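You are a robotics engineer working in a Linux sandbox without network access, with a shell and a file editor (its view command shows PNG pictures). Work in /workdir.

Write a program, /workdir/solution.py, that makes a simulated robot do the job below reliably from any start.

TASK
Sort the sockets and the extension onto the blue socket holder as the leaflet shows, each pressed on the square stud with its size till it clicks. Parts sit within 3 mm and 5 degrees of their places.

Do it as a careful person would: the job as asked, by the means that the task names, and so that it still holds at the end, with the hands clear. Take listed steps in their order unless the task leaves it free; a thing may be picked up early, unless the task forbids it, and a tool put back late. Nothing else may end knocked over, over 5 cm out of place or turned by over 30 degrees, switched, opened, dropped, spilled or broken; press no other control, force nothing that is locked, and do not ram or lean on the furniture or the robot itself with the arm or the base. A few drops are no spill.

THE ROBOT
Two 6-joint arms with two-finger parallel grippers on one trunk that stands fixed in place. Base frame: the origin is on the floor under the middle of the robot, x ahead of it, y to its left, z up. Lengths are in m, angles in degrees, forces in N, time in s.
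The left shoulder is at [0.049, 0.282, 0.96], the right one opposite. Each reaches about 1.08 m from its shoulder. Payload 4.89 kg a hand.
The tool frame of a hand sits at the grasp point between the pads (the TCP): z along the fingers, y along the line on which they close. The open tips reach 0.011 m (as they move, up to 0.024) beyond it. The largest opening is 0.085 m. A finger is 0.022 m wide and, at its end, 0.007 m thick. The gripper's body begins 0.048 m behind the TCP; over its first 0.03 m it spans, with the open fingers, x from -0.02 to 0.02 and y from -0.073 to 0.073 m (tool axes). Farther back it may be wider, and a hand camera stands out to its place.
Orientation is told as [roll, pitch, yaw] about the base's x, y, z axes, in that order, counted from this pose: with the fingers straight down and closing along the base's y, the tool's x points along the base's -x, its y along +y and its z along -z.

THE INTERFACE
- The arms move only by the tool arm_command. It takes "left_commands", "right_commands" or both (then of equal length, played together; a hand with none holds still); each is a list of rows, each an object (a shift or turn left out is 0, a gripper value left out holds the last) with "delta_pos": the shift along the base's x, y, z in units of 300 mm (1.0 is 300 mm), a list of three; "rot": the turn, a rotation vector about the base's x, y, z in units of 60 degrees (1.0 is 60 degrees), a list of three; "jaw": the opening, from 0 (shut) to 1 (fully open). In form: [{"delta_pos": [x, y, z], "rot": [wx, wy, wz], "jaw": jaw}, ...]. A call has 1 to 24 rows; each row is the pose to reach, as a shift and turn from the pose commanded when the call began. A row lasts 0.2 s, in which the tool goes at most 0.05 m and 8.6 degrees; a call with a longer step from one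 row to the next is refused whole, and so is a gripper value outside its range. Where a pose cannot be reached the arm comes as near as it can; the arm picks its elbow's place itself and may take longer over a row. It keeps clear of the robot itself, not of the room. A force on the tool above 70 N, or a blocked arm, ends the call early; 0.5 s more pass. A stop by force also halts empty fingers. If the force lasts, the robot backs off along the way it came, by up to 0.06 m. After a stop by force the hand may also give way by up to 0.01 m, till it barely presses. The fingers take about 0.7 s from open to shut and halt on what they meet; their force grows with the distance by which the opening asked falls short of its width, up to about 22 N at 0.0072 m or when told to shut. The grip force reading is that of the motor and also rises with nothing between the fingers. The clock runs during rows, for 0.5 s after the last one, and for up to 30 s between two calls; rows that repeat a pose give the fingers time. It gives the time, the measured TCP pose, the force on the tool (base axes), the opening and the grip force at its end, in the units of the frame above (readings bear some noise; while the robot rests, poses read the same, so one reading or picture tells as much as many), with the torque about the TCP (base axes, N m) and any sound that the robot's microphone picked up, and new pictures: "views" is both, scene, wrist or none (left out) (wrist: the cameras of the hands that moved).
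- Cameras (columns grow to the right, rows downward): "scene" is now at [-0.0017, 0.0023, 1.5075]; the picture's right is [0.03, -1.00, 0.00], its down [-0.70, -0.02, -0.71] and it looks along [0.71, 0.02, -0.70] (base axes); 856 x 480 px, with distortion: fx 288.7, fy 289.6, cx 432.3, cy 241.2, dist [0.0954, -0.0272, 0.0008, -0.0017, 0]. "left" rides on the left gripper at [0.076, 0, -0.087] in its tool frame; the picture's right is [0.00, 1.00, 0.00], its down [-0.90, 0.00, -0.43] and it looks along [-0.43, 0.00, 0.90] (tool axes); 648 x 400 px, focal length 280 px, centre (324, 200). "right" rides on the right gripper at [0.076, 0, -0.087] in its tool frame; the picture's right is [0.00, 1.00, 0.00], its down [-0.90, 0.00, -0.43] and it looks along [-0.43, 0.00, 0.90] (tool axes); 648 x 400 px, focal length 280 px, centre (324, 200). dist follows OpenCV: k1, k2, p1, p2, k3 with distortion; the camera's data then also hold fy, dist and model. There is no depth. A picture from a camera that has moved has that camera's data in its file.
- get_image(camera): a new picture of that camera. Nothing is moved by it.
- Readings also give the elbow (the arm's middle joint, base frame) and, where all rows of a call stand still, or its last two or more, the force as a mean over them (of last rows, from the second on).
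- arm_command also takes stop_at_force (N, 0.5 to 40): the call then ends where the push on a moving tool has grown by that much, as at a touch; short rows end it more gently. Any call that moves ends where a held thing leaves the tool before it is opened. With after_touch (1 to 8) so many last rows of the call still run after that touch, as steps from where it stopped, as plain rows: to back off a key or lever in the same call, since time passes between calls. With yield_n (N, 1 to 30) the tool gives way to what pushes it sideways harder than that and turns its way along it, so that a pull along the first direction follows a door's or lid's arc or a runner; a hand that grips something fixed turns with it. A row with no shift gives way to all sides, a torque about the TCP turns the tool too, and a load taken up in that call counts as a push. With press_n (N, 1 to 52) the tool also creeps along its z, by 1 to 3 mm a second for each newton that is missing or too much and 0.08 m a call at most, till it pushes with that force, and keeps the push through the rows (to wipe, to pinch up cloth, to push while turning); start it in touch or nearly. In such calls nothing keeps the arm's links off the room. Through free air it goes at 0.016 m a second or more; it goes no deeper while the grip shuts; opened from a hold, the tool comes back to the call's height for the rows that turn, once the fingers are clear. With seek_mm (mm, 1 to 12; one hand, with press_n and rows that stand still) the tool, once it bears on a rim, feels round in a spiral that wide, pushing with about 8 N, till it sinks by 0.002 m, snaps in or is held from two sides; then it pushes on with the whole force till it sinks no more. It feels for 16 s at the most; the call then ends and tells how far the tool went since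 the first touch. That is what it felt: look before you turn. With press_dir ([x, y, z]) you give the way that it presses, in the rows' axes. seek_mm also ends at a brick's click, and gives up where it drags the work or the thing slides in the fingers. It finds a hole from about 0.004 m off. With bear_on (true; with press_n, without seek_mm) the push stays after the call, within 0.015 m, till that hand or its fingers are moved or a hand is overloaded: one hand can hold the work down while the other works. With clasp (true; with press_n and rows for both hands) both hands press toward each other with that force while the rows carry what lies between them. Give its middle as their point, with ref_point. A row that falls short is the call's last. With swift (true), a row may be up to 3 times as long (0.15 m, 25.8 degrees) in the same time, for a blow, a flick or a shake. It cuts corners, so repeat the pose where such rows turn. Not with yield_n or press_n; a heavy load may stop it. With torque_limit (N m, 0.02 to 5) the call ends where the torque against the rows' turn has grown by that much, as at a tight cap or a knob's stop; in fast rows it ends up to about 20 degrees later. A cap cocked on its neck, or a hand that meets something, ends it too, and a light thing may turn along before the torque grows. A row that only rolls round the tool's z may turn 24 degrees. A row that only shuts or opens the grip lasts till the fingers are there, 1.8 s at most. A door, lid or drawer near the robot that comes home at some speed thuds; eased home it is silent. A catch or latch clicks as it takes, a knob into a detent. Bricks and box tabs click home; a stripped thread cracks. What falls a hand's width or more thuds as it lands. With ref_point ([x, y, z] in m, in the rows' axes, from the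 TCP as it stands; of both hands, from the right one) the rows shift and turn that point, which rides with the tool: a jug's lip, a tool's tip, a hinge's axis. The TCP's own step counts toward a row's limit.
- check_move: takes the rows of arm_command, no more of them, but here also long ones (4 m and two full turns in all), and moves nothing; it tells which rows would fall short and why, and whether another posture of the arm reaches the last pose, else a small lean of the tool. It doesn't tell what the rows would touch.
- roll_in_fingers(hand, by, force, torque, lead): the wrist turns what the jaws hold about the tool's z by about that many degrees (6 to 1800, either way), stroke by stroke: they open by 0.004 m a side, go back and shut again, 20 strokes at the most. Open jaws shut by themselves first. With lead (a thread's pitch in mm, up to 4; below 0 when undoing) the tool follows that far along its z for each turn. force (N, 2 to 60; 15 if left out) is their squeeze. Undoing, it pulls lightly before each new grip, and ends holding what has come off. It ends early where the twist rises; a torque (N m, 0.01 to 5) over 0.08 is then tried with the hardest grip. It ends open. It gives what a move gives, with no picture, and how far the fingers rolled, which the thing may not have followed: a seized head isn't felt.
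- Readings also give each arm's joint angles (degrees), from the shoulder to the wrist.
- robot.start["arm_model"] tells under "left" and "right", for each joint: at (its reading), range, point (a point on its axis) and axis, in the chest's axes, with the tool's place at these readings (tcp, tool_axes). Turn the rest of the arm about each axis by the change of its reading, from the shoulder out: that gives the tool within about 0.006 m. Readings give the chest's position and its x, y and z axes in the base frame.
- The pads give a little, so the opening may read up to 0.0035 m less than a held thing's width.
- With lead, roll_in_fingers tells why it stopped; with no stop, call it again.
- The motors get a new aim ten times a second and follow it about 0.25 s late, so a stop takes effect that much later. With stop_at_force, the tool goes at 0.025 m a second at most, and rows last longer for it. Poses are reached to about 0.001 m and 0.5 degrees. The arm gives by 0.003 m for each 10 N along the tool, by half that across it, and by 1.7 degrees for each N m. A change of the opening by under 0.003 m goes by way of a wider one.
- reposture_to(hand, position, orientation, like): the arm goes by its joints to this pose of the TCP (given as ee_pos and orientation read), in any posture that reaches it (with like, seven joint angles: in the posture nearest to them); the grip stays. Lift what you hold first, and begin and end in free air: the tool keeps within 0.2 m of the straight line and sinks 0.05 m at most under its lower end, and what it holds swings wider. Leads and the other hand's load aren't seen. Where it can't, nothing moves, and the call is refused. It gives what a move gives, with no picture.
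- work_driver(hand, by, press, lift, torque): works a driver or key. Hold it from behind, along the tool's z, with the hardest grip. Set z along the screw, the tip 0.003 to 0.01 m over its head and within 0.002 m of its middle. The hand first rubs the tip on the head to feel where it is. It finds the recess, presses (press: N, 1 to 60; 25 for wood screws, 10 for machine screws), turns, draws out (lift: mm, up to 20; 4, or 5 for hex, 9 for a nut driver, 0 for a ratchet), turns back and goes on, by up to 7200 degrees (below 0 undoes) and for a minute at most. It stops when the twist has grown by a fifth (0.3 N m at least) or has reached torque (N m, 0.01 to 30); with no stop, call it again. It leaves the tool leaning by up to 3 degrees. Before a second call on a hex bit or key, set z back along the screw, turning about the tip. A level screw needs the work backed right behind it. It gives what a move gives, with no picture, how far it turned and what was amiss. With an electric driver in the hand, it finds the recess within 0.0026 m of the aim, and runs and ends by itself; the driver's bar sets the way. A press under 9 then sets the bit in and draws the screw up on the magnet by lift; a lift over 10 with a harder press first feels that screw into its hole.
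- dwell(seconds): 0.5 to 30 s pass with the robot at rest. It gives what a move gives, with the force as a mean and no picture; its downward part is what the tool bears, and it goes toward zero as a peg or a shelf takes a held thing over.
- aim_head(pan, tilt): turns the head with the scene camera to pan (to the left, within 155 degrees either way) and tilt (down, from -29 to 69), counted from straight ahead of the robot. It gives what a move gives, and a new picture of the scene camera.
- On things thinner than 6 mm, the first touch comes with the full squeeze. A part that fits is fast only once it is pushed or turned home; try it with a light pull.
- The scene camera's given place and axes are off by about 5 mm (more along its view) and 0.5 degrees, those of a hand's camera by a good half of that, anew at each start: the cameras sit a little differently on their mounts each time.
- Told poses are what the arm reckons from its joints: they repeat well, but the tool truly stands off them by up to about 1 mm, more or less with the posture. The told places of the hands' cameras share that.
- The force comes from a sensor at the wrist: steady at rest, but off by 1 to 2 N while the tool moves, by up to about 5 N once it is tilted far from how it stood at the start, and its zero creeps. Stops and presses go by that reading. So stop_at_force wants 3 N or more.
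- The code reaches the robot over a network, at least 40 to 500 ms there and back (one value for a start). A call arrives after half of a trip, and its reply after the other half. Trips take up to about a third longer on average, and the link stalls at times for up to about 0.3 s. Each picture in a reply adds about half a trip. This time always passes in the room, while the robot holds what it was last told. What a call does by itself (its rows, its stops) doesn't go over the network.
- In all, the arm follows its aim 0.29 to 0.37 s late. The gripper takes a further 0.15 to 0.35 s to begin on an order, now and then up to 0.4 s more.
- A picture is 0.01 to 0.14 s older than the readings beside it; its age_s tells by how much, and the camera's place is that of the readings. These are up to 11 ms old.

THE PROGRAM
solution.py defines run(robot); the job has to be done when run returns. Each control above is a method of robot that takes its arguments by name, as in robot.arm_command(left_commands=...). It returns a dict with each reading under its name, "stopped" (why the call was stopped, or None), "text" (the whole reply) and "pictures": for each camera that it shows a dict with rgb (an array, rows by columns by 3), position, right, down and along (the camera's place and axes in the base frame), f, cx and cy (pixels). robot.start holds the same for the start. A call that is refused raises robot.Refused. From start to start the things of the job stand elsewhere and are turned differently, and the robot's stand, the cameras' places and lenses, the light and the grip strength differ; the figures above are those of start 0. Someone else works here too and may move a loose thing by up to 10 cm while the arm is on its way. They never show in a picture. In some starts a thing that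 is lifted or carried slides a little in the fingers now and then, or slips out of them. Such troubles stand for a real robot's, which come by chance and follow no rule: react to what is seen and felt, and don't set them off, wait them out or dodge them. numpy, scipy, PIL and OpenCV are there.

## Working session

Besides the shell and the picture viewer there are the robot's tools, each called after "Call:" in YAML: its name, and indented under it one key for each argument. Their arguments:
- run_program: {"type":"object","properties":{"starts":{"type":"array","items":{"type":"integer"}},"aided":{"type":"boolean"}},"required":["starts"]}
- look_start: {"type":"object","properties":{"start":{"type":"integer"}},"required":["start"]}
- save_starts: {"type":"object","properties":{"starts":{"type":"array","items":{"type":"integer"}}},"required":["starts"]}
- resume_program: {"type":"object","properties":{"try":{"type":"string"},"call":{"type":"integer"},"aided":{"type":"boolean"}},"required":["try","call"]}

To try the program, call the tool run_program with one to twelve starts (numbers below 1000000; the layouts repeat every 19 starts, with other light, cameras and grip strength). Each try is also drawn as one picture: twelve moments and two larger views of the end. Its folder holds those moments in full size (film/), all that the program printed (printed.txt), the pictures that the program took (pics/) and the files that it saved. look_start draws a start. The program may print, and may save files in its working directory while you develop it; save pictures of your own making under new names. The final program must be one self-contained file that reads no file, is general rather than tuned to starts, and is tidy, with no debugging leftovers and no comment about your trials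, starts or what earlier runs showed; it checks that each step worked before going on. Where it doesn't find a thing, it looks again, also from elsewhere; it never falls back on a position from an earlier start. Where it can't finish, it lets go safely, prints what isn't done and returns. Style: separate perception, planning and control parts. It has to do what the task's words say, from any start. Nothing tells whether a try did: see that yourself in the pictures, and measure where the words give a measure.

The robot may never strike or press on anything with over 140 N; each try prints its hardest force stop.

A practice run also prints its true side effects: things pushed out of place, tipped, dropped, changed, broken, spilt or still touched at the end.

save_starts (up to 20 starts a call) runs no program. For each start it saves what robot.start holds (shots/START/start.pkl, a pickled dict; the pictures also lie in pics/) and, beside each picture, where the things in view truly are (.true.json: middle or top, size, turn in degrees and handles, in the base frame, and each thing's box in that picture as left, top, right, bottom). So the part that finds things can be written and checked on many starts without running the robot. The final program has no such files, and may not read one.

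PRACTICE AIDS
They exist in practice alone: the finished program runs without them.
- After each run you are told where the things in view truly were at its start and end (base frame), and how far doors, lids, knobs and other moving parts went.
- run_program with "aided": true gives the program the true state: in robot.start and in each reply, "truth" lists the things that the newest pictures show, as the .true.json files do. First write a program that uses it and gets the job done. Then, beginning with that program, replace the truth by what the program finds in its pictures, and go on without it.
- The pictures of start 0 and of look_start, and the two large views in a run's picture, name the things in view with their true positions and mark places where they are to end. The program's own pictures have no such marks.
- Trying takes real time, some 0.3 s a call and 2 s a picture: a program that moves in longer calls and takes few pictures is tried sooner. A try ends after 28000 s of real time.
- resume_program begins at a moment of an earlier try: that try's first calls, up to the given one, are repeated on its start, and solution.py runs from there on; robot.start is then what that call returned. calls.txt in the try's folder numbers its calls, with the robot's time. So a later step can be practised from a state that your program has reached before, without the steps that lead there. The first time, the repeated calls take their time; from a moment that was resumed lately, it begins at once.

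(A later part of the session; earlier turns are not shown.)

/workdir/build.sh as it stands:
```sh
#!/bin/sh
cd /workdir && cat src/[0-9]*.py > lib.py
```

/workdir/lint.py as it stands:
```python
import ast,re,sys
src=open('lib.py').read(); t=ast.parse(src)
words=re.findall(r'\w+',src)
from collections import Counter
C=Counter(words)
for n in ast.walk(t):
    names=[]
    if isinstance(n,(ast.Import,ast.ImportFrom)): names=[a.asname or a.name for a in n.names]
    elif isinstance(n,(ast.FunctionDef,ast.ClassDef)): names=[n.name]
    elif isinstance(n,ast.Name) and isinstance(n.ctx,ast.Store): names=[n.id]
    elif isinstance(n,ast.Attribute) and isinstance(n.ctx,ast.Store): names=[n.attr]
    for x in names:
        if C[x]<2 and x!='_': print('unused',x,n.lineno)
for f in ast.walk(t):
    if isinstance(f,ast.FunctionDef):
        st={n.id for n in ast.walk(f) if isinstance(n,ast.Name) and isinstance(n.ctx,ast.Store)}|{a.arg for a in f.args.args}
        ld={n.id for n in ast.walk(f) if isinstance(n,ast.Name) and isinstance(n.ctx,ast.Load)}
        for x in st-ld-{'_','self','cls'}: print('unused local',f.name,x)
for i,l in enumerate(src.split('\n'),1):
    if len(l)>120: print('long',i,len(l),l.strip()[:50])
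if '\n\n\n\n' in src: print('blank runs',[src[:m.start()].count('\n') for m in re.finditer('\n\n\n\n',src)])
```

Call:
run_program:
  starts: [83,84,85,86,87,88,89,90,91,92,93,94]

```text
start 83: the program ran to its end; ended at 923 s after 472 calls; force stops 0; side effects: none; picture: runs/023_start83/film.png
truly, at the start (base frame, m): socket holder middle [0.719, -0.029, 0.753], turned -90.0 degrees; banded short socket middle [0.725, -0.436, 0.759], turned 117.0 degrees; banded short socket middle [0.591, 0.33, 0.759], turned 35.0 degrees; banded short socket middle [0.603, -0.235, 0.759], turned 91.0 degrees; banded short socket middle [0.704, 0.304, 0.759], turned 6.0 degrees; banded short socket middle [0.733, -0.222, 0.759], turned 155.0 degrees; banded short socket middle [0.611, -0.053, 0.759], turned 34.0 degrees; banded short socket middle [0.551, -0.051, 0.759], turned 60.0 degrees; banded deep socket middle [0.827, -0.022, 0.778], turned 124.0 degrees; banded deep socket middle [0.821, -0.202, 0.778], turned -28.0 degrees; banded deep socket middle [0.809, 0.262, 0.778], turned -36.0 degrees; banded deep socket middle [0.54, -0.124, 0.778], turned -147.0 degrees; banded short extension middle [0.588, 0.171, 0.777], turned -41.0 degrees; maxi fuse middle [0.616, -0.53, 0.765], turned -90.0 degrees; maxi fuse middle [0.662, -0.53, 0.765], turned -90.0 degrees; maxi fuse middle [0.708, -0.53, 0.765], turned -90.0 degrees
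truly, at the end (base frame, m): socket holder middle [0.719, -0.029, 0.753], turned -90.0 degrees; banded short socket middle [0.695, 0.103, 0.775], turned 89.0 degrees; banded short socket middle [0.695, 0.059, 0.775], turned 0.0 degrees; banded short socket middle [0.695, 0.015, 0.775], turned 90.0 degrees; banded short socket middle [0.694, -0.029, 0.775], turned 0.0 degrees; banded short socket middle [0.694, -0.073, 0.775], turned -179.0 degrees; banded short socket middle [0.694, -0.117, 0.775], turned 91.0 degrees; banded short socket middle [0.694, -0.161, 0.775], turned 0.0 degrees; banded deep socket middle [0.76, 0.095, 0.794], turned 180.0 degrees; banded deep socket middle [0.76, 0.033, 0.794], turned -90.0 degrees; banded deep socket middle [0.759, -0.029, 0.794], turned -90.0 degrees; banded deep socket middle [0.759, -0.091, 0.794], turned 180.0 degrees; banded short extension middle [0.759, -0.153, 0.794], turned 1.0 degrees; maxi fuse middle [0.616, -0.53, 0.765], turned -90.0 degrees; maxi fuse middle [0.662, -0.53, 0.765], turned -90.0 degrees; clear panel lid middle [0.562, -0.73, 0.77], turned -90.0 degrees
[285] socket 13: it isn't between the fingers
[472] All parts are on their studs.
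snaps 12 tries 28 seeks 0 slides 0 faults 0 real 1228

start 84: the program ran to its end; ended at 984 s after 422 calls; force stops 0; side effects: none; picture: runs/023_start84/film.png
truly, at the start (base frame, m): socket holder middle [0.647, -0.042, 0.753], turned -128.0 degrees; banded short socket middle [0.569, -0.313, 0.759], turned 145.0 degrees; banded short socket middle [0.837, 0.03, 0.759], turned -4.0 degrees; banded short socket middle [0.658, -0.317, 0.759], turned -43.0 degrees; banded short socket middle [0.697, 0.279, 0.759], turned 159.0 degrees; banded short socket middle [0.783, -0.243, 0.759], turned 32.0 degrees; banded short socket middle [0.777, 0.318, 0.759], turned 90.0 degrees; banded short socket middle [0.716, -0.244, 0.759], turned -147.0 degrees; banded deep socket middle [0.833, 0.183, 0.778], turned -82.0 degrees; banded deep socket middle [0.84, -0.179, 0.778], turned -93.0 degrees; banded deep socket middle [0.686, 0.209, 0.778], turned -170.0 degrees; banded deep socket middle [0.838, -0.345, 0.778], turned -78.0 degrees; banded short extension middle [0.872, 0.291, 0.777], turned 26.0 degrees
truly, at the end (base frame, m): socket holder middle [0.648, -0.042, 0.753], turned -128.0 degrees; banded short socket middle [0.708, 0.078, 0.775], turned 143.0 degrees; banded short socket middle [0.682, 0.043, 0.775], turned -38.0 degrees; banded short socket middle [0.655, 0.008, 0.775], turned -37.0 degrees; banded short socket middle [0.628, -0.027, 0.775], turned 141.0 degrees; banded short socket middle [0.601, -0.062, 0.775], turned -37.0 degrees; banded short socket middle [0.574, -0.096, 0.775], turned 142.0 degrees; banded short socket middle [0.547, -0.131, 0.775], turned -128.0 degrees; banded deep socket middle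 [0.755, 0.032, 0.794], turned -38.0 degrees; banded deep socket middle [0.717, -0.017, 0.794], turned -38.0 degrees; banded deep socket middle [0.679, -0.066, 0.794], turned -128.0 degrees; banded deep socket middle [0.642, -0.115, 0.795], turned -38.0 degrees; banded short extension middle [0.604, -0.165, 0.794], turned 52.0 degrees; maxi fuse middle [0.616, -0.53, 0.765], turned -90.0 degrees; maxi fuse middle [0.662, -0.53, 0.765], turned -90.0 degrees; clear panel lid middle [0.562, -0.73, 0.77], turned -90.0 degrees
[422] All parts are on their studs.
snaps 12 tries 24 seeks 0 slides 1 faults 0 real 1209

start 85: the program ran to its end; ended at 807 s after 419 calls; force stops 0; side effects: none; picture: runs/023_start85/film.png
truly, at the start (base frame, m): socket holder middle [0.653, 0.05, 0.753], turned -91.0 degrees; banded short socket middle [0.533, -0.197, 0.759], turned 60.0 degrees; banded short socket middle [0.597, 0.266, 0.759], turned -5.0 degrees; banded short socket middle [0.846, -0.304, 0.759], turned -168.0 degrees; banded short socket middle [0.9, 0.312, 0.759], turned 99.0 degrees; banded short socket middle [0.761, -0.215, 0.759], turned -63.0 degrees; banded short socket middle [0.578, 0.339, 0.759], turned 11.0 degrees; banded short socket middle [0.496, -0.072, 0.759], turned 32.0 degrees; banded deep socket middle [0.737, 0.322, 0.778], turned -7.0 degrees; banded deep socket middle [0.665, -0.172, 0.778], turned 10.0 degrees; banded deep socket middle [0.762, 0.202, 0.778], turned -117.0 degrees; banded deep socket middle [0.732, -0.269, 0.778], turned -171.0 degrees; banded short extension middle [0.479, 0.168, 0.777], turned -45.0 degrees; maxi fuse middle [0.566, -0.43, 0.765], turned -90.0 degrees; maxi fuse middle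 [0.612, -0.43, 0.765], turned -90.0 degrees; maxi fuse middle [0.658, -0.43, 0.765], turned -90.0 degrees
truly, at the end (base frame, m): socket holder middle [0.653, 0.05, 0.753], turned -92.0 degrees; banded short socket middle [0.631, 0.182, 0.775], turned 87.0 degrees; banded short socket middle [0.63, 0.138, 0.775], turned -2.0 degrees; banded short socket middle [0.629, 0.094, 0.775], turned -91.0 degrees; banded short socket middle [0.628, 0.05, 0.775], turned -2.0 degrees; banded short socket middle [0.627, 0.006, 0.775], turned -91.0 degrees; banded short socket middle [0.625, -0.038, 0.775], turned 88.0 degrees; banded short socket middle [0.624, -0.082, 0.775], turned 89.0 degrees; banded deep socket middle [0.696, 0.172, 0.795], turned -2.0 degrees; banded deep socket middle [0.694, 0.111, 0.794], turned 88.0 degrees; banded deep socket middle [0.693, 0.049, 0.794], turned 178.0 degrees; banded deep socket middle [0.691, -0.013, 0.794], turned -92.0 degrees; banded short extension middle [0.689, -0.075, 0.794], turned -1.0 degrees; clear panel lid middle [0.512, -0.63, 0.77], turned -90.0 degrees; maxi fuse middle [0.566, -0.43, 0.765], turned -90.0 degrees; maxi fuse middle [0.612, -0.43, 0.765], turned -90.0 degrees
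[419] All parts are on their studs.
snaps 12 tries 23 seeks 0 slides 0 faults 0 real 1135

start 86: the program ran to its end; ended at 876 s after 448 calls; force stops 0; side effects: none; picture: runs/023_start86/film.png
truly, at the start (base frame, m): socket holder middle [0.754, -0.065, 0.753], turned -87.0 degrees; banded short socket middle [0.866, -0.227, 0.759], turned 173.0 degrees; banded short socket middle [0.745, 0.162, 0.759], turned -3.0 degrees; banded short socket middle [0.563, -0.108, 0.759], turned 115.0 degrees; banded short socket middle [0.583, -0.241, 0.759], turned 164.0 degrees; banded short socket middle [0.674, -0.301, 0.759], turned 17.0 degrees; banded short socket middle [0.841, 0.248, 0.759], turned 137.0 degrees; banded short socket middle [0.574, -0.388, 0.759], turned -53.0 degrees; banded deep socket middle [0.629, 0.1, 0.778], turned 35.0 degrees; banded deep socket middle [0.653, -0.209, 0.778], turned 101.0 degrees; banded deep socket middle [0.648, -0.043, 0.778], turned 9.0 degrees; banded deep socket middle [0.788, -0.32, 0.778], turned 149.0 degrees; banded short extension middle [0.891, 0.161, 0.777], turned -112.0 degrees
truly, at the end (base frame, m): socket holder middle [0.755, -0.065, 0.753], turned -87.0 degrees; banded short socket middle [0.723, 0.065, 0.775], turned -177.0 degrees; banded short socket middle [0.725, 0.021, 0.775], turned 2.0 degrees; banded short socket middle [0.728, -0.023, 0.775], turned -178.0 degrees; banded short socket middle [0.73, -0.066, 0.775], turned -177.0 degrees; banded short socket middle [0.732, -0.11, 0.775], turned 3.0 degrees; banded short socket middle [0.734, -0.154, 0.775], turned -178.0 degrees; banded short socket middle [0.736, -0.198, 0.775], turned 2.0 degrees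; banded deep socket middle [0.789, 0.061, 0.794], turned 3.0 degrees; banded deep socket middle [0.792, -0.001, 0.794], turned -177.0 degrees; banded deep socket middle [0.795, -0.063, 0.795], turned 92.0 degrees; banded deep socket middle [0.798, -0.125, 0.794], turned -177.0 degrees; banded short extension middle [0.801, -0.187, 0.794], turned -178.0 degrees; maxi fuse middle [0.666, -0.58, 0.765], turned -90.0 degrees; maxi fuse middle [0.712, -0.58, 0.765], turned -90.0 degrees; clear panel lid middle [0.612, -0.78, 0.77], turned -90.0 degrees
[448] All parts are on their studs.
snaps 12 tries 25 seeks 0 slides 0 faults 0 real 1154

start 87: the program ran to its end; ended at 964 s after 440 calls; force stops 0; side effects: none; picture: runs/023_start87/film.png
truly, at the start (base frame, m): socket holder middle [0.738, 0.115, 0.753], turned -1.0 degrees; banded short socket middle [0.593, -0.104, 0.759], turned 122.0 degrees; banded short socket middle [0.625, 0.292, 0.759], turned 129.0 degrees; banded short socket middle [0.782, 0.015, 0.759], turned -61.0 degrees; banded short socket middle [0.856, 0.416, 0.759], turned -26.0 degrees; banded short socket middle [0.71, -0.167, 0.759], turned 85.0 degrees; banded short socket middle [0.746, 0.359, 0.759], turned -178.0 degrees; banded short socket middle [0.859, -0.228, 0.759], turned 47.0 degrees; banded deep socket middle [0.745, -0.076, 0.778], turned -2.0 degrees; banded deep socket middle [0.839, -0.055, 0.778], turned -80.0 degrees; banded deep socket middle [0.676, 0.23, 0.778], turned 105.0 degrees; banded deep socket middle [0.683, -0.023, 0.778], turned 10.0 degrees; banded short extension middle [0.76, 0.256, 0.777], turned 69.0 degrees; maxi fuse middle [0.666, -0.43, 0.765], turned -90.0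 degrees; maxi fuse middle [0.712, -0.43, 0.765], turned -90.0 degrees; maxi fuse middle [0.758, -0.43, 0.765], turned -90.0 degrees
truly, at the end (base frame, m): socket holder middle [0.737, 0.113, 0.753], turned -3.0 degrees; banded short socket middle [0.604, 0.094, 0.775], turned 87.0 degrees; banded short socket middle [0.648, 0.092, 0.775], turned 177.0 degrees; banded short socket middle [0.692, 0.09, 0.775], turned -92.0 degrees; banded short socket middle [0.736, 0.088, 0.775], turned 88.0 degrees; banded short socket middle [0.78, 0.086, 0.775], turned -3.0 degrees; banded short socket middle [0.824, 0.084, 0.775], turned 177.0 degrees; banded short socket middle [0.868, 0.082, 0.775], turned 87.0 degrees; banded deep socket middle [0.615, 0.158, 0.795], turned -2.0 degrees; banded deep socket middle [0.677, 0.155, 0.795], turned -93.0 degrees; banded deep socket middle [0.739, 0.152, 0.795], turned 178.0 degrees; banded deep socket middle [0.801, 0.149, 0.795], turned -3.0 degrees; banded short extension middle [0.863, 0.147, 0.794], turned 87.0 degrees; clear panel lid middle [0.612, -0.63, 0.77], turned -90.0 degrees; maxi fuse middle [0.666, -0.43, 0.765], turned -90.0 degrees; maxi fuse middle [0.712, -0.43, 0.765], turned -90.0 degrees
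[440] All parts are on their studs.
snaps 12 tries 23 seeks 0 slides 1 faults 0 real 1251

start 88: the program ran to its end; ended at 1148 s after 473 calls; force stops 0; side effects: none; picture: runs/023_start88/film.png
truly, at the start (base frame, m): socket holder middle [0.613, 0.104, 0.753], turned -117.0 degrees; banded short socket middle [0.729, -0.211, 0.759], turned 82.0 degrees; banded short socket middle [0.788, 0.038, 0.759], turned -155.0 degrees; banded short socket middle [0.836, 0.007, 0.759], turned -68.0 degrees; banded short socket middle [0.515, 0.348, 0.759], turned -87.0 degrees; banded short socket middle [0.648, -0.246, 0.759], turned 34.0 degrees; banded short socket middle [0.679, 0.428, 0.759], turned 29.0 degrees; banded short socket middle [0.56, -0.23, 0.759], turned -56.0 degrees; banded deep socket middle [0.625, 0.368, 0.778], turned 82.0 degrees; banded deep socket middle [0.801, -0.26, 0.778], turned 99.0 degrees; banded deep socket middle [0.568, 0.346, 0.778], turned -122.0 degrees; banded deep socket middle [0.772, -0.13, 0.778], turned 130.0 degrees; banded short extension middle [0.822, 0.161, 0.777], turned -6.0 degrees; maxi fuse middle [0.616, -0.38, 0.765], turned -90.0 degrees; maxi fuse middle [0.662, -0.38, 0.765], turned -90.0 degrees; maxi fuse middle [0.708, -0.38, 0.765], turned -90.0 degrees
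truly, at the end (base frame, m): socket holder middle [0.614, 0.105, 0.753], turned -117.0 degrees; banded short socket middle [0.652, 0.233, 0.775], turned 62.0 degrees; banded short socket middle [0.632, 0.194, 0.775], turned 153.0 degrees; banded short socket middle [0.612, 0.155, 0.775], turned -117.0 degrees; banded short socket middle [0.592, 0.116, 0.775], turned -117.0 degrees; banded short socket middle [0.571, 0.077, 0.775], turned 62.0 degrees; banded short socket middle [0.551, 0.038, 0.775], turned 62.0 degrees; banded short socket middle [0.531, -0.001, 0.775], turned -28.0 degrees; banded deep socket middle [0.706, 0.196, 0.794], turned 63.0 degrees; banded deep socket middle [0.678, 0.141, 0.794], turned 153.0 degrees; banded deep socket middle [0.649, 0.086, 0.794], turned -118.0 degrees; banded deep socket middle [0.621, 0.031, 0.794], turned 153.0 degrees; banded short extension middle [0.592, -0.024, 0.794], turned -27.0 degrees; clear panel lid middle [0.562, -0.58, 0.77], turned -90.0 degrees; maxi fuse middle [0.616, -0.38, 0.765], turned -90.0 degrees; maxi fuse middle [0.662, -0.38, 0.765], turned -90.0 degrees
[473] All parts are on their studs.
snaps 12 tries 23 seeks 0 slides 0 faults 0 up real 1343

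start 89: the program ran to its end; ended at 919 s after 407 calls; force stops 0; side effects: none; picture: runs/023_start89/film.png
truly, at the start (base frame, m): socket holder middle [0.804, 0.186, 0.753], turned -92.0 degrees; banded short socket middle [0.612, 0.077, 0.759], turned -19.0 degrees; banded short socket middle [0.673, 0.135, 0.759], turned 92.0 degrees; banded short socket middle [0.765, -0.031, 0.759], turned 157.0 degrees; banded short socket middle [0.627, 0.247, 0.759], turned 176.0 degrees; banded short socket middle [0.767, -0.176, 0.759], turned 73.0 degrees; banded short socket middle [0.609, 0.145, 0.759], turned 48.0 degrees; banded short socket middle [0.752, -0.257, 0.759], turned -119.0 degrees; banded deep socket middle [0.605, 0.423, 0.778], turned 139.0 degrees; banded deep socket middle [0.827, -0.143, 0.778], turned -40.0 degrees; banded deep socket middle [0.692, 0.385, 0.778], turned 8.0 degrees; banded deep socket middle [0.762, -0.1, 0.778], turned 63.0 degrees; banded short extension middle [0.627, 0.371, 0.777], turned -131.0 degrees; maxi fuse middle [0.666, -0.38, 0.765], turned -90.0 degrees; maxi fuse middle [0.712, -0.38, 0.765], turned -90.0 degrees; maxi fuse middle [0.758, -0.38, 0.765], turned -90.0 degrees
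truly, at the end (base frame, m): socket holder middle [0.804, 0.186, 0.753], turned -92.0 degrees; banded short socket middle [0.783, 0.319, 0.775], turned -2.0 degrees; banded short socket middle [0.782, 0.275, 0.775], turned 89.0 degrees; banded short socket middle [0.78, 0.231, 0.775], turned 178.0 degrees; banded short socket middle [0.779, 0.187, 0.775], turned 178.0 degrees; banded short socket middle [0.778, 0.143, 0.775], turned 88.0 degrees; banded short socket middle [0.776, 0.099, 0.775], turned 88.0 degrees; banded short socket middle [0.775, 0.055, 0.775], turned 178.0 degrees; banded deep socket middle [0.848, 0.309, 0.794], turned 178.0 degrees; banded deep socket middle [0.846, 0.247, 0.794], turned -92.0 degrees; banded deep socket middle [0.844, 0.185, 0.794], turned 88.0 degrees; banded deep socket middle [0.842, 0.123, 0.794], turned -1.0 degrees; banded short extension middle [0.84, 0.061, 0.794], turned 178.0 degrees; clear panel lid middle [0.612, -0.58, 0.77], turned -90.0 degrees; maxi fuse middle [0.666, -0.38, 0.765], turned -90.0 degrees; maxi fuse middle [0.712, -0.38, 0.765], turned -90.0 degrees
[407] All parts are on their studs.
snaps 12 tries 23 seeks 0 slides 0 faults 0 real 1180

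start 90: the program ran to its end; ended at 1036 s after 488 calls; force stops 0; side effects: none; picture: runs/023_start90/film.png
truly, at the start (base frame, m): socket holder middle [0.749, -0.077, 0.753], turned -90.0 degrees; banded short socket middle [0.687, -0.277, 0.759], turned 93.0 degrees; banded short socket middle [0.778, 0.198, 0.759], turned 144.0 degrees; banded short socket middle [0.761, -0.321, 0.759], turned -123.0 degrees; banded short socket middle [0.8, 0.123, 0.759], turned 75.0 degrees; banded short socket middle [0.85, -0.105, 0.759], turned -74.0 degrees; banded short socket middle [0.601, 0.04, 0.759], turned 42.0 degrees; banded short socket middle [0.624, -0.044, 0.759], turned -30.0 degrees; banded deep socket middle [0.655, 0.182, 0.778], turned -167.0 degrees; banded deep socket middle [0.704, -0.353, 0.778], turned -174.0 degrees; banded deep socket middle [0.903, 0.249, 0.778], turned -112.0 degrees; banded deep socket middle [0.924, -0.329, 0.778], turned -7.0 degrees; banded short extension middle [0.771, 0.265, 0.777], turned -80.0 degrees; maxi fuse middle [0.666, -0.53, 0.765], turned -90.0 degrees; maxi fuse middle [0.712, -0.53, 0.765], turned -90.0 degrees; maxi fuse middle [0.758, -0.53, 0.765], turned -90.0 degrees
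truly, at the end (base frame, m): socket holder middle [0.75, -0.077, 0.753], turned -90.0 degrees; banded short socket middle [0.724, 0.055, 0.775], turned 180.0 degrees; banded short socket middle [0.725, 0.011, 0.775], turned 91.0 degrees; banded short socket middle [0.725, -0.033, 0.775], turned -90.0 degrees; banded short socket middle [0.725, -0.077, 0.775], turned 91.0 degrees; banded short socket middle [0.725, -0.121, 0.775], turned -90.0 degrees; banded short socket middle [0.726, -0.165, 0.775], turned 91.0 degrees; banded short socket middle [0.726, -0.209, 0.775], turned -90.0 degrees; banded deep socket middle [0.79, 0.047, 0.795], turned -179.0 degrees; banded deep socket middle [0.79, -0.014, 0.795], turned -90.0 degrees; banded deep socket middle [0.79, -0.077, 0.794], turned -179.0 degrees; banded deep socket middle [0.79, -0.139, 0.794], turned -90.0 degrees; banded short extension middle [0.791, -0.201, 0.794], turned -90.0 degrees; maxi fuse middle [0.666, -0.53, 0.765], turned -90.0 degrees; clear panel lid middle [0.612, -0.73, 0.77], turned -90.0 degrees; maxi fuse middle [0.712, -0.53, 0.765], turned -90.0 degrees
[488] All parts are on their studs.
snaps 12 tries 25 seeks 0 slides 0 faults 0 lay up real 1316

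start 91: the program ran to its end; ended at 825 s after 394 calls; force stops 0; side effects: none; picture: runs/023_start91/film.png
truly, at the start (base frame, m): socket holder middle [0.666, 0.009, 0.753], turned -175.0 degrees; banded short socket middle [0.537, -0.146, 0.759], turned 11.0 degrees; banded short socket middle [0.725, 0.275, 0.759], turned -12.0 degrees; banded short socket middle [0.694, 0.118, 0.759], turned 98.0 degrees; banded short socket middle [0.528, 0.228, 0.759], turned -177.0 degrees; banded short socket middle [0.713, -0.258, 0.759], turned 147.0 degrees; banded short socket middle [0.635, 0.172, 0.759], turned -44.0 degrees; banded short socket middle [0.699, -0.113, 0.759], turned 116.0 degrees; banded deep socket middle [0.712, 0.351, 0.778], turned -40.0 degrees; banded deep socket middle [0.801, -0.133, 0.778], turned 29.0 degrees; banded deep socket middle [0.767, 0.495, 0.778], turned -8.0 degrees; banded deep socket middle [0.748, 0.201, 0.778], turned -78.0 degrees; banded short extension middle [0.777, 0.147, 0.777], turned -166.0 degrees; maxi fuse middle [0.616, -0.38, 0.765], turned -90.0 degrees; maxi fuse middle [0.662, -0.38, 0.765], turned -90.0 degrees; maxi fuse middle [0.708, -0.38, 0.765], turned -90.0 degrees
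truly, at the end (base frame, m): socket holder middle [0.666, 0.009, 0.753], turned -175.0 degrees; banded short socket middle [0.796, 0.045, 0.775], turned 94.0 degrees; banded short socket middle [0.752, 0.041, 0.775], turned 95.0 degrees; banded short socket middle [0.708, 0.037, 0.775], turned 4.0 degrees; banded short socket middle [0.664, 0.034, 0.775], turned 95.0 degrees; banded short socket middle [0.621, 0.03, 0.775], turned -176.0 degrees; banded short socket middle [0.577, 0.027, 0.775], turned -85.0 degrees; banded short socket middle [0.533, 0.023, 0.775], turned 95.0 degrees; banded deep socket middle [0.793, -0.021, 0.794], turned -85.0 degrees; banded deep socket middle [0.732, -0.026, 0.794], turned 5.0 degrees; banded deep socket middle [0.67, -0.031, 0.794], turned 5.0 degrees; banded deep socket middle [0.608, -0.036, 0.795], turned -85.0 degrees; banded short extension middle [0.546, -0.041, 0.794], turned -175.0 degrees; clear panel lid middle [0.562, -0.58, 0.77], turned -90.0 degrees; maxi fuse middle [0.616, -0.38, 0.765], turned -90.0 degrees; maxi fuse middle [0.662, -0.38, 0.765], turned -90.0 degrees
[394] All parts are on their studs.
snaps 12 tries 21 seeks 0 slides 0 faults 0 real 1084

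start 92: the program ran to its end; ended at 795 s after 383 calls; force stops 0; side effects: none; picture: runs/023_start92/film.png
truly, at the start (base frame, m): socket holder middle [0.673, -0.078, 0.753], turned 66.0 degrees; banded short socket middle [0.737, -0.294, 0.759], turned -14.0 degrees; banded short socket middle [0.459, -0.009, 0.759], turned -149.0 degrees; banded short socket middle [0.75, -0.393, 0.759], turned 110.0 degrees; banded short socket middle [0.642, 0.138, 0.759], turned 1.0 degrees; banded short socket middle [0.478, -0.246, 0.759], turned 32.0 degrees; banded short socket middle [0.483, 0.042, 0.759], turned 144.0 degrees; banded short socket middle [0.477, -0.387, 0.759], turned 3.0 degrees; banded deep socket middle [0.829, 0.269, 0.778], turned -25.0 degrees; banded deep socket middle [0.532, -0.457, 0.778], turned 2.0 degrees; banded deep socket middle [0.719, 0.156, 0.778], turned 157.0 degrees; banded deep socket middle [0.618, -0.341, 0.778], turned 148.0 degrees; banded short extension middle [0.594, 0.301, 0.777], turned 89.0 degrees; maxi fuse middle [0.566, -0.58, 0.765], turned -90.0 degrees; maxi fuse middle [0.612, -0.58, 0.765], turned -90.0 degrees; maxi fuse middle [0.658, -0.58, 0.765], turned -90.0 degrees
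truly, at the end (base frame, m): socket holder middle [0.673, -0.079, 0.753], turned 66.0 degrees; banded short socket middle [0.643, -0.209, 0.775], turned -24.0 degrees; banded short socket middle [0.661, -0.169, 0.775], turned 155.0 degrees; banded short socket middle [0.678, -0.129, 0.775], turned 158.0 degrees; banded short socket middle [0.696, -0.089, 0.775], turned -23.0 degrees; banded short socket middle [0.714, -0.048, 0.775], turned -23.0 degrees; banded short socket middle [0.731, -0.008, 0.775], turned 157.0 degrees; banded short socket middle [0.749, 0.032, 0.775], turned 65.0 degrees; banded deep socket middle [0.587, -0.176, 0.794], turned -24.0 degrees; banded deep socket middle [0.611, -0.119, 0.794], turned 67.0 degrees; banded deep socket middle [0.636, -0.062, 0.794], turned 157.0 degrees; banded deep socket middle [0.661, -0.006, 0.794], turned 157.0 degrees; banded short extension middle [0.686, 0.051, 0.794], turned 67.0 degrees; maxi fuse middle [0.566, -0.58, 0.765], turned -90.0 degrees; maxi fuse middle [0.612, -0.58, 0.765], turned -90.0 degrees; maxi fuse middle [0.658, -0.58, 0.765], turned -90.0 degrees
[383] All parts are on their studs.
snaps 12 tries 21 seeks 0 slides 0 faults 0 real 1052

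start 93: the program ran to its end; ended at 930 s after 444 calls; force stops 0; side effects: none; picture: runs/023_start93/film.png
truly, at the start (base frame, m): socket holder middle [0.796, 0.034, 0.753], turned 95.0 degrees; banded short socket middle [0.642, -0.304, 0.759], turned 44.0 degrees; banded short socket middle [0.659, 0.247, 0.759], turned 133.0 degrees; banded short socket middle [0.786, -0.21, 0.759], turned 116.0 degrees; banded short socket middle [0.968, 0.225, 0.759], turned 92.0 degrees; banded short socket middle [0.928, -0.396, 0.759], turned 52.0 degrees; banded short socket middle [0.662, 0.1, 0.759], turned 44.0 degrees; banded short socket middle [0.655, -0.099, 0.759], turned 0.0 degrees; banded deep socket middle [0.741, 0.311, 0.778], turned -158.0 degrees; banded deep socket middle [0.904, -0.282, 0.778], turned 81.0 degrees; banded deep socket middle [1.015, 0.189, 0.778], turned 7.0 degrees; banded deep socket middle [0.68, -0.164, 0.778], turned -72.0 degrees; banded short extension middle [0.887, 0.275, 0.777], turned -102.0 degrees; maxi fuse middle [0.716, -0.53, 0.765], turned -90.0 degrees; maxi fuse middle [0.762, -0.53, 0.765], turned -90.0 degrees; maxi fuse middle [0.808, -0.53, 0.765], turned -90.0 degrees
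truly, at the end (base frame, m): socket holder middle [0.796, 0.034, 0.753], turned 95.0 degrees; banded short socket middle [0.833, -0.096, 0.775], turned 5.0 degrees; banded short socket middle [0.829, -0.052, 0.775], turned 94.0 degrees; banded short socket middle [0.825, -0.008, 0.775], turned -175.0 degrees; banded short socket middle [0.821, 0.036, 0.775], turned -85.0 degrees; banded short socket middle [0.817, 0.08, 0.775], turned 95.0 degrees; banded short socket middle [0.814, 0.123, 0.775], turned 4.0 degrees; banded short socket middle [0.81, 0.167, 0.775], turned -86.0 degrees; banded deep socket middle [0.767, -0.093, 0.794], turned -175.0 degrees; banded deep socket middle [0.762, -0.032, 0.794], turned 5.0 degrees; banded deep socket middle [0.756, 0.03, 0.795], turned 4.0 degrees; banded deep socket middle [0.751, 0.092, 0.794], turned 4.0 degrees; banded short extension middle [0.746, 0.154, 0.794], turned -85.0 degrees; maxi fuse middle [0.716, -0.53, 0.765], turned -90.0 degrees; clear panel lid middle [0.662, -0.73, 0.77], turned -90.0 degrees; maxi fuse middle [0.762, -0.53, 0.765], turned -90.0 degrees
[444] All parts are on their studs.
snaps 12 tries 23 seeks 0 slides 0 faults 0 up real 1174

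start 94: the program ran to its end; ended at 967 s after 436 calls; force stops 0; side effects: none; picture: runs/023_start94/film.png
truly, at the start (base frame, m): socket holder middle [0.755, 0.077, 0.753], turned -86.0 degrees; banded short socket middle [0.631, 0.151, 0.759], turned -179.0 degrees; banded short socket middle [0.631, 0.384, 0.759], turned -1.0 degrees; banded short socket middle [0.812, -0.154, 0.759], turned 51.0 degrees; banded short socket middle [0.596, 0.028, 0.759], turned -169.0 degrees; banded short socket middle [0.606, -0.214, 0.759], turned 152.0 degrees; banded short socket middle [0.579, 0.236, 0.759], turned 178.0 degrees; banded short socket middle [0.628, -0.051, 0.759], turned -137.0 degrees; banded deep socket middle [0.636, 0.242, 0.778], turned 89.0 degrees; banded deep socket middle [0.744, -0.173, 0.778], turned -37.0 degrees; banded deep socket middle [0.983, 0.319, 0.778], turned 70.0 degrees; banded deep socket middle [0.872, -0.016, 0.778], turned -143.0 degrees; banded short extension middle [0.632, 0.432, 0.777], turned 22.0 degrees; maxi fuse middle [0.666, -0.43, 0.765], turned -90.0 degrees; maxi fuse middle [0.712, -0.43, 0.765], turned -90.0 degrees; maxi fuse middle [0.758, -0.43, 0.765], turned -90.0 degrees
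truly, at the end (base frame, m): socket holder middle [0.755, 0.077, 0.753], turned -86.0 degrees; banded short socket middle [0.72, 0.206, 0.775], turned -175.0 degrees; banded short socket middle [0.723, 0.162, 0.775], turned 5.0 degrees; banded short socket middle [0.727, 0.119, 0.775], turned 95.0 degrees; banded short socket middle [0.73, 0.075, 0.775], turned -175.0 degrees; banded short socket middle [0.733, 0.031, 0.775], turned 94.0 degrees; banded short socket middle [0.737, -0.013, 0.775], turned -175.0 degrees; banded short socket middle [0.74, -0.057, 0.775], turned -85.0 degrees; banded deep socket middle [0.785, 0.203, 0.795], turned 95.0 degrees; banded deep socket middle [0.79, 0.142, 0.794], turned -86.0 degrees; banded deep socket middle [0.795, 0.08, 0.794], turned 94.0 degrees; banded deep socket middle [0.8, 0.018, 0.794], turned -86.0 degrees; banded short extension middle [0.804, -0.044, 0.794], turned 4.0 degrees; clear panel lid middle [0.612, -0.63, 0.77], turned -90.0 degrees; maxi fuse middle [0.666, -0.43, 0.765], turned -90.0 degrees; maxi fuse middle [0.712, -0.43, 0.765], turned -90.0 degrees
[280] socket 17: it isn't between the fingers
[436] All parts are on their studs.
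snaps 12 tries 23 seeks 0 slides 0 faults 0 real 1261
```

```bash
cd /workdir && ./build.sh && cp lib.py solution.py && python lint.py; wc solution.py; ls
```

```text
  2197  12963 108429 solution.py
base.py
build.sh
cal.pkl
calL4.npy
cases.pkl
cols.pkl
dd.py
de.py
dev.py
ds.py
ed.py
ev
fit0.py
hand.py
leaflets.pkl
lg.sh
lib.py
lib_v3.py
lib_v4.py
lib_v5.py
lint.py
look4.py
mk.sh
mont.py
o1.txt
o2.txt
pics
pl.py
prof.py
pv.py
runs
shots
solution.py
src
src_v1
src_v2
src_v3
src_v4
src_v5
start0
summ.py
t1.py
t10.py
t11.py
t12.py
t13.py
t14.py
t15.py
t16.py
t17.py
t18.py
t19.py
t2.py
t20.py
t21.py
t22.py
t23.py
t24.pkl
t24.py
t25.py
t26.py
t27.py
t28.py
t29.py
t3.py
t30.py
t31.py
t32.py
t33.pkl
t33.py
t34.py
t35.pkl
t35.py
t36.py
t37.py
t38.py
t39.py
t4.py
t40.py
t41.py
t42.py
t43.py
t44.py
t45.py
t46.py
t47.py
t48.py
t49.py
t5.py
t6.py
t7.py
t8.py
t9.py
t_mech.py
tl.py
x_collect.py
x_drop.py
x_knock.py
```

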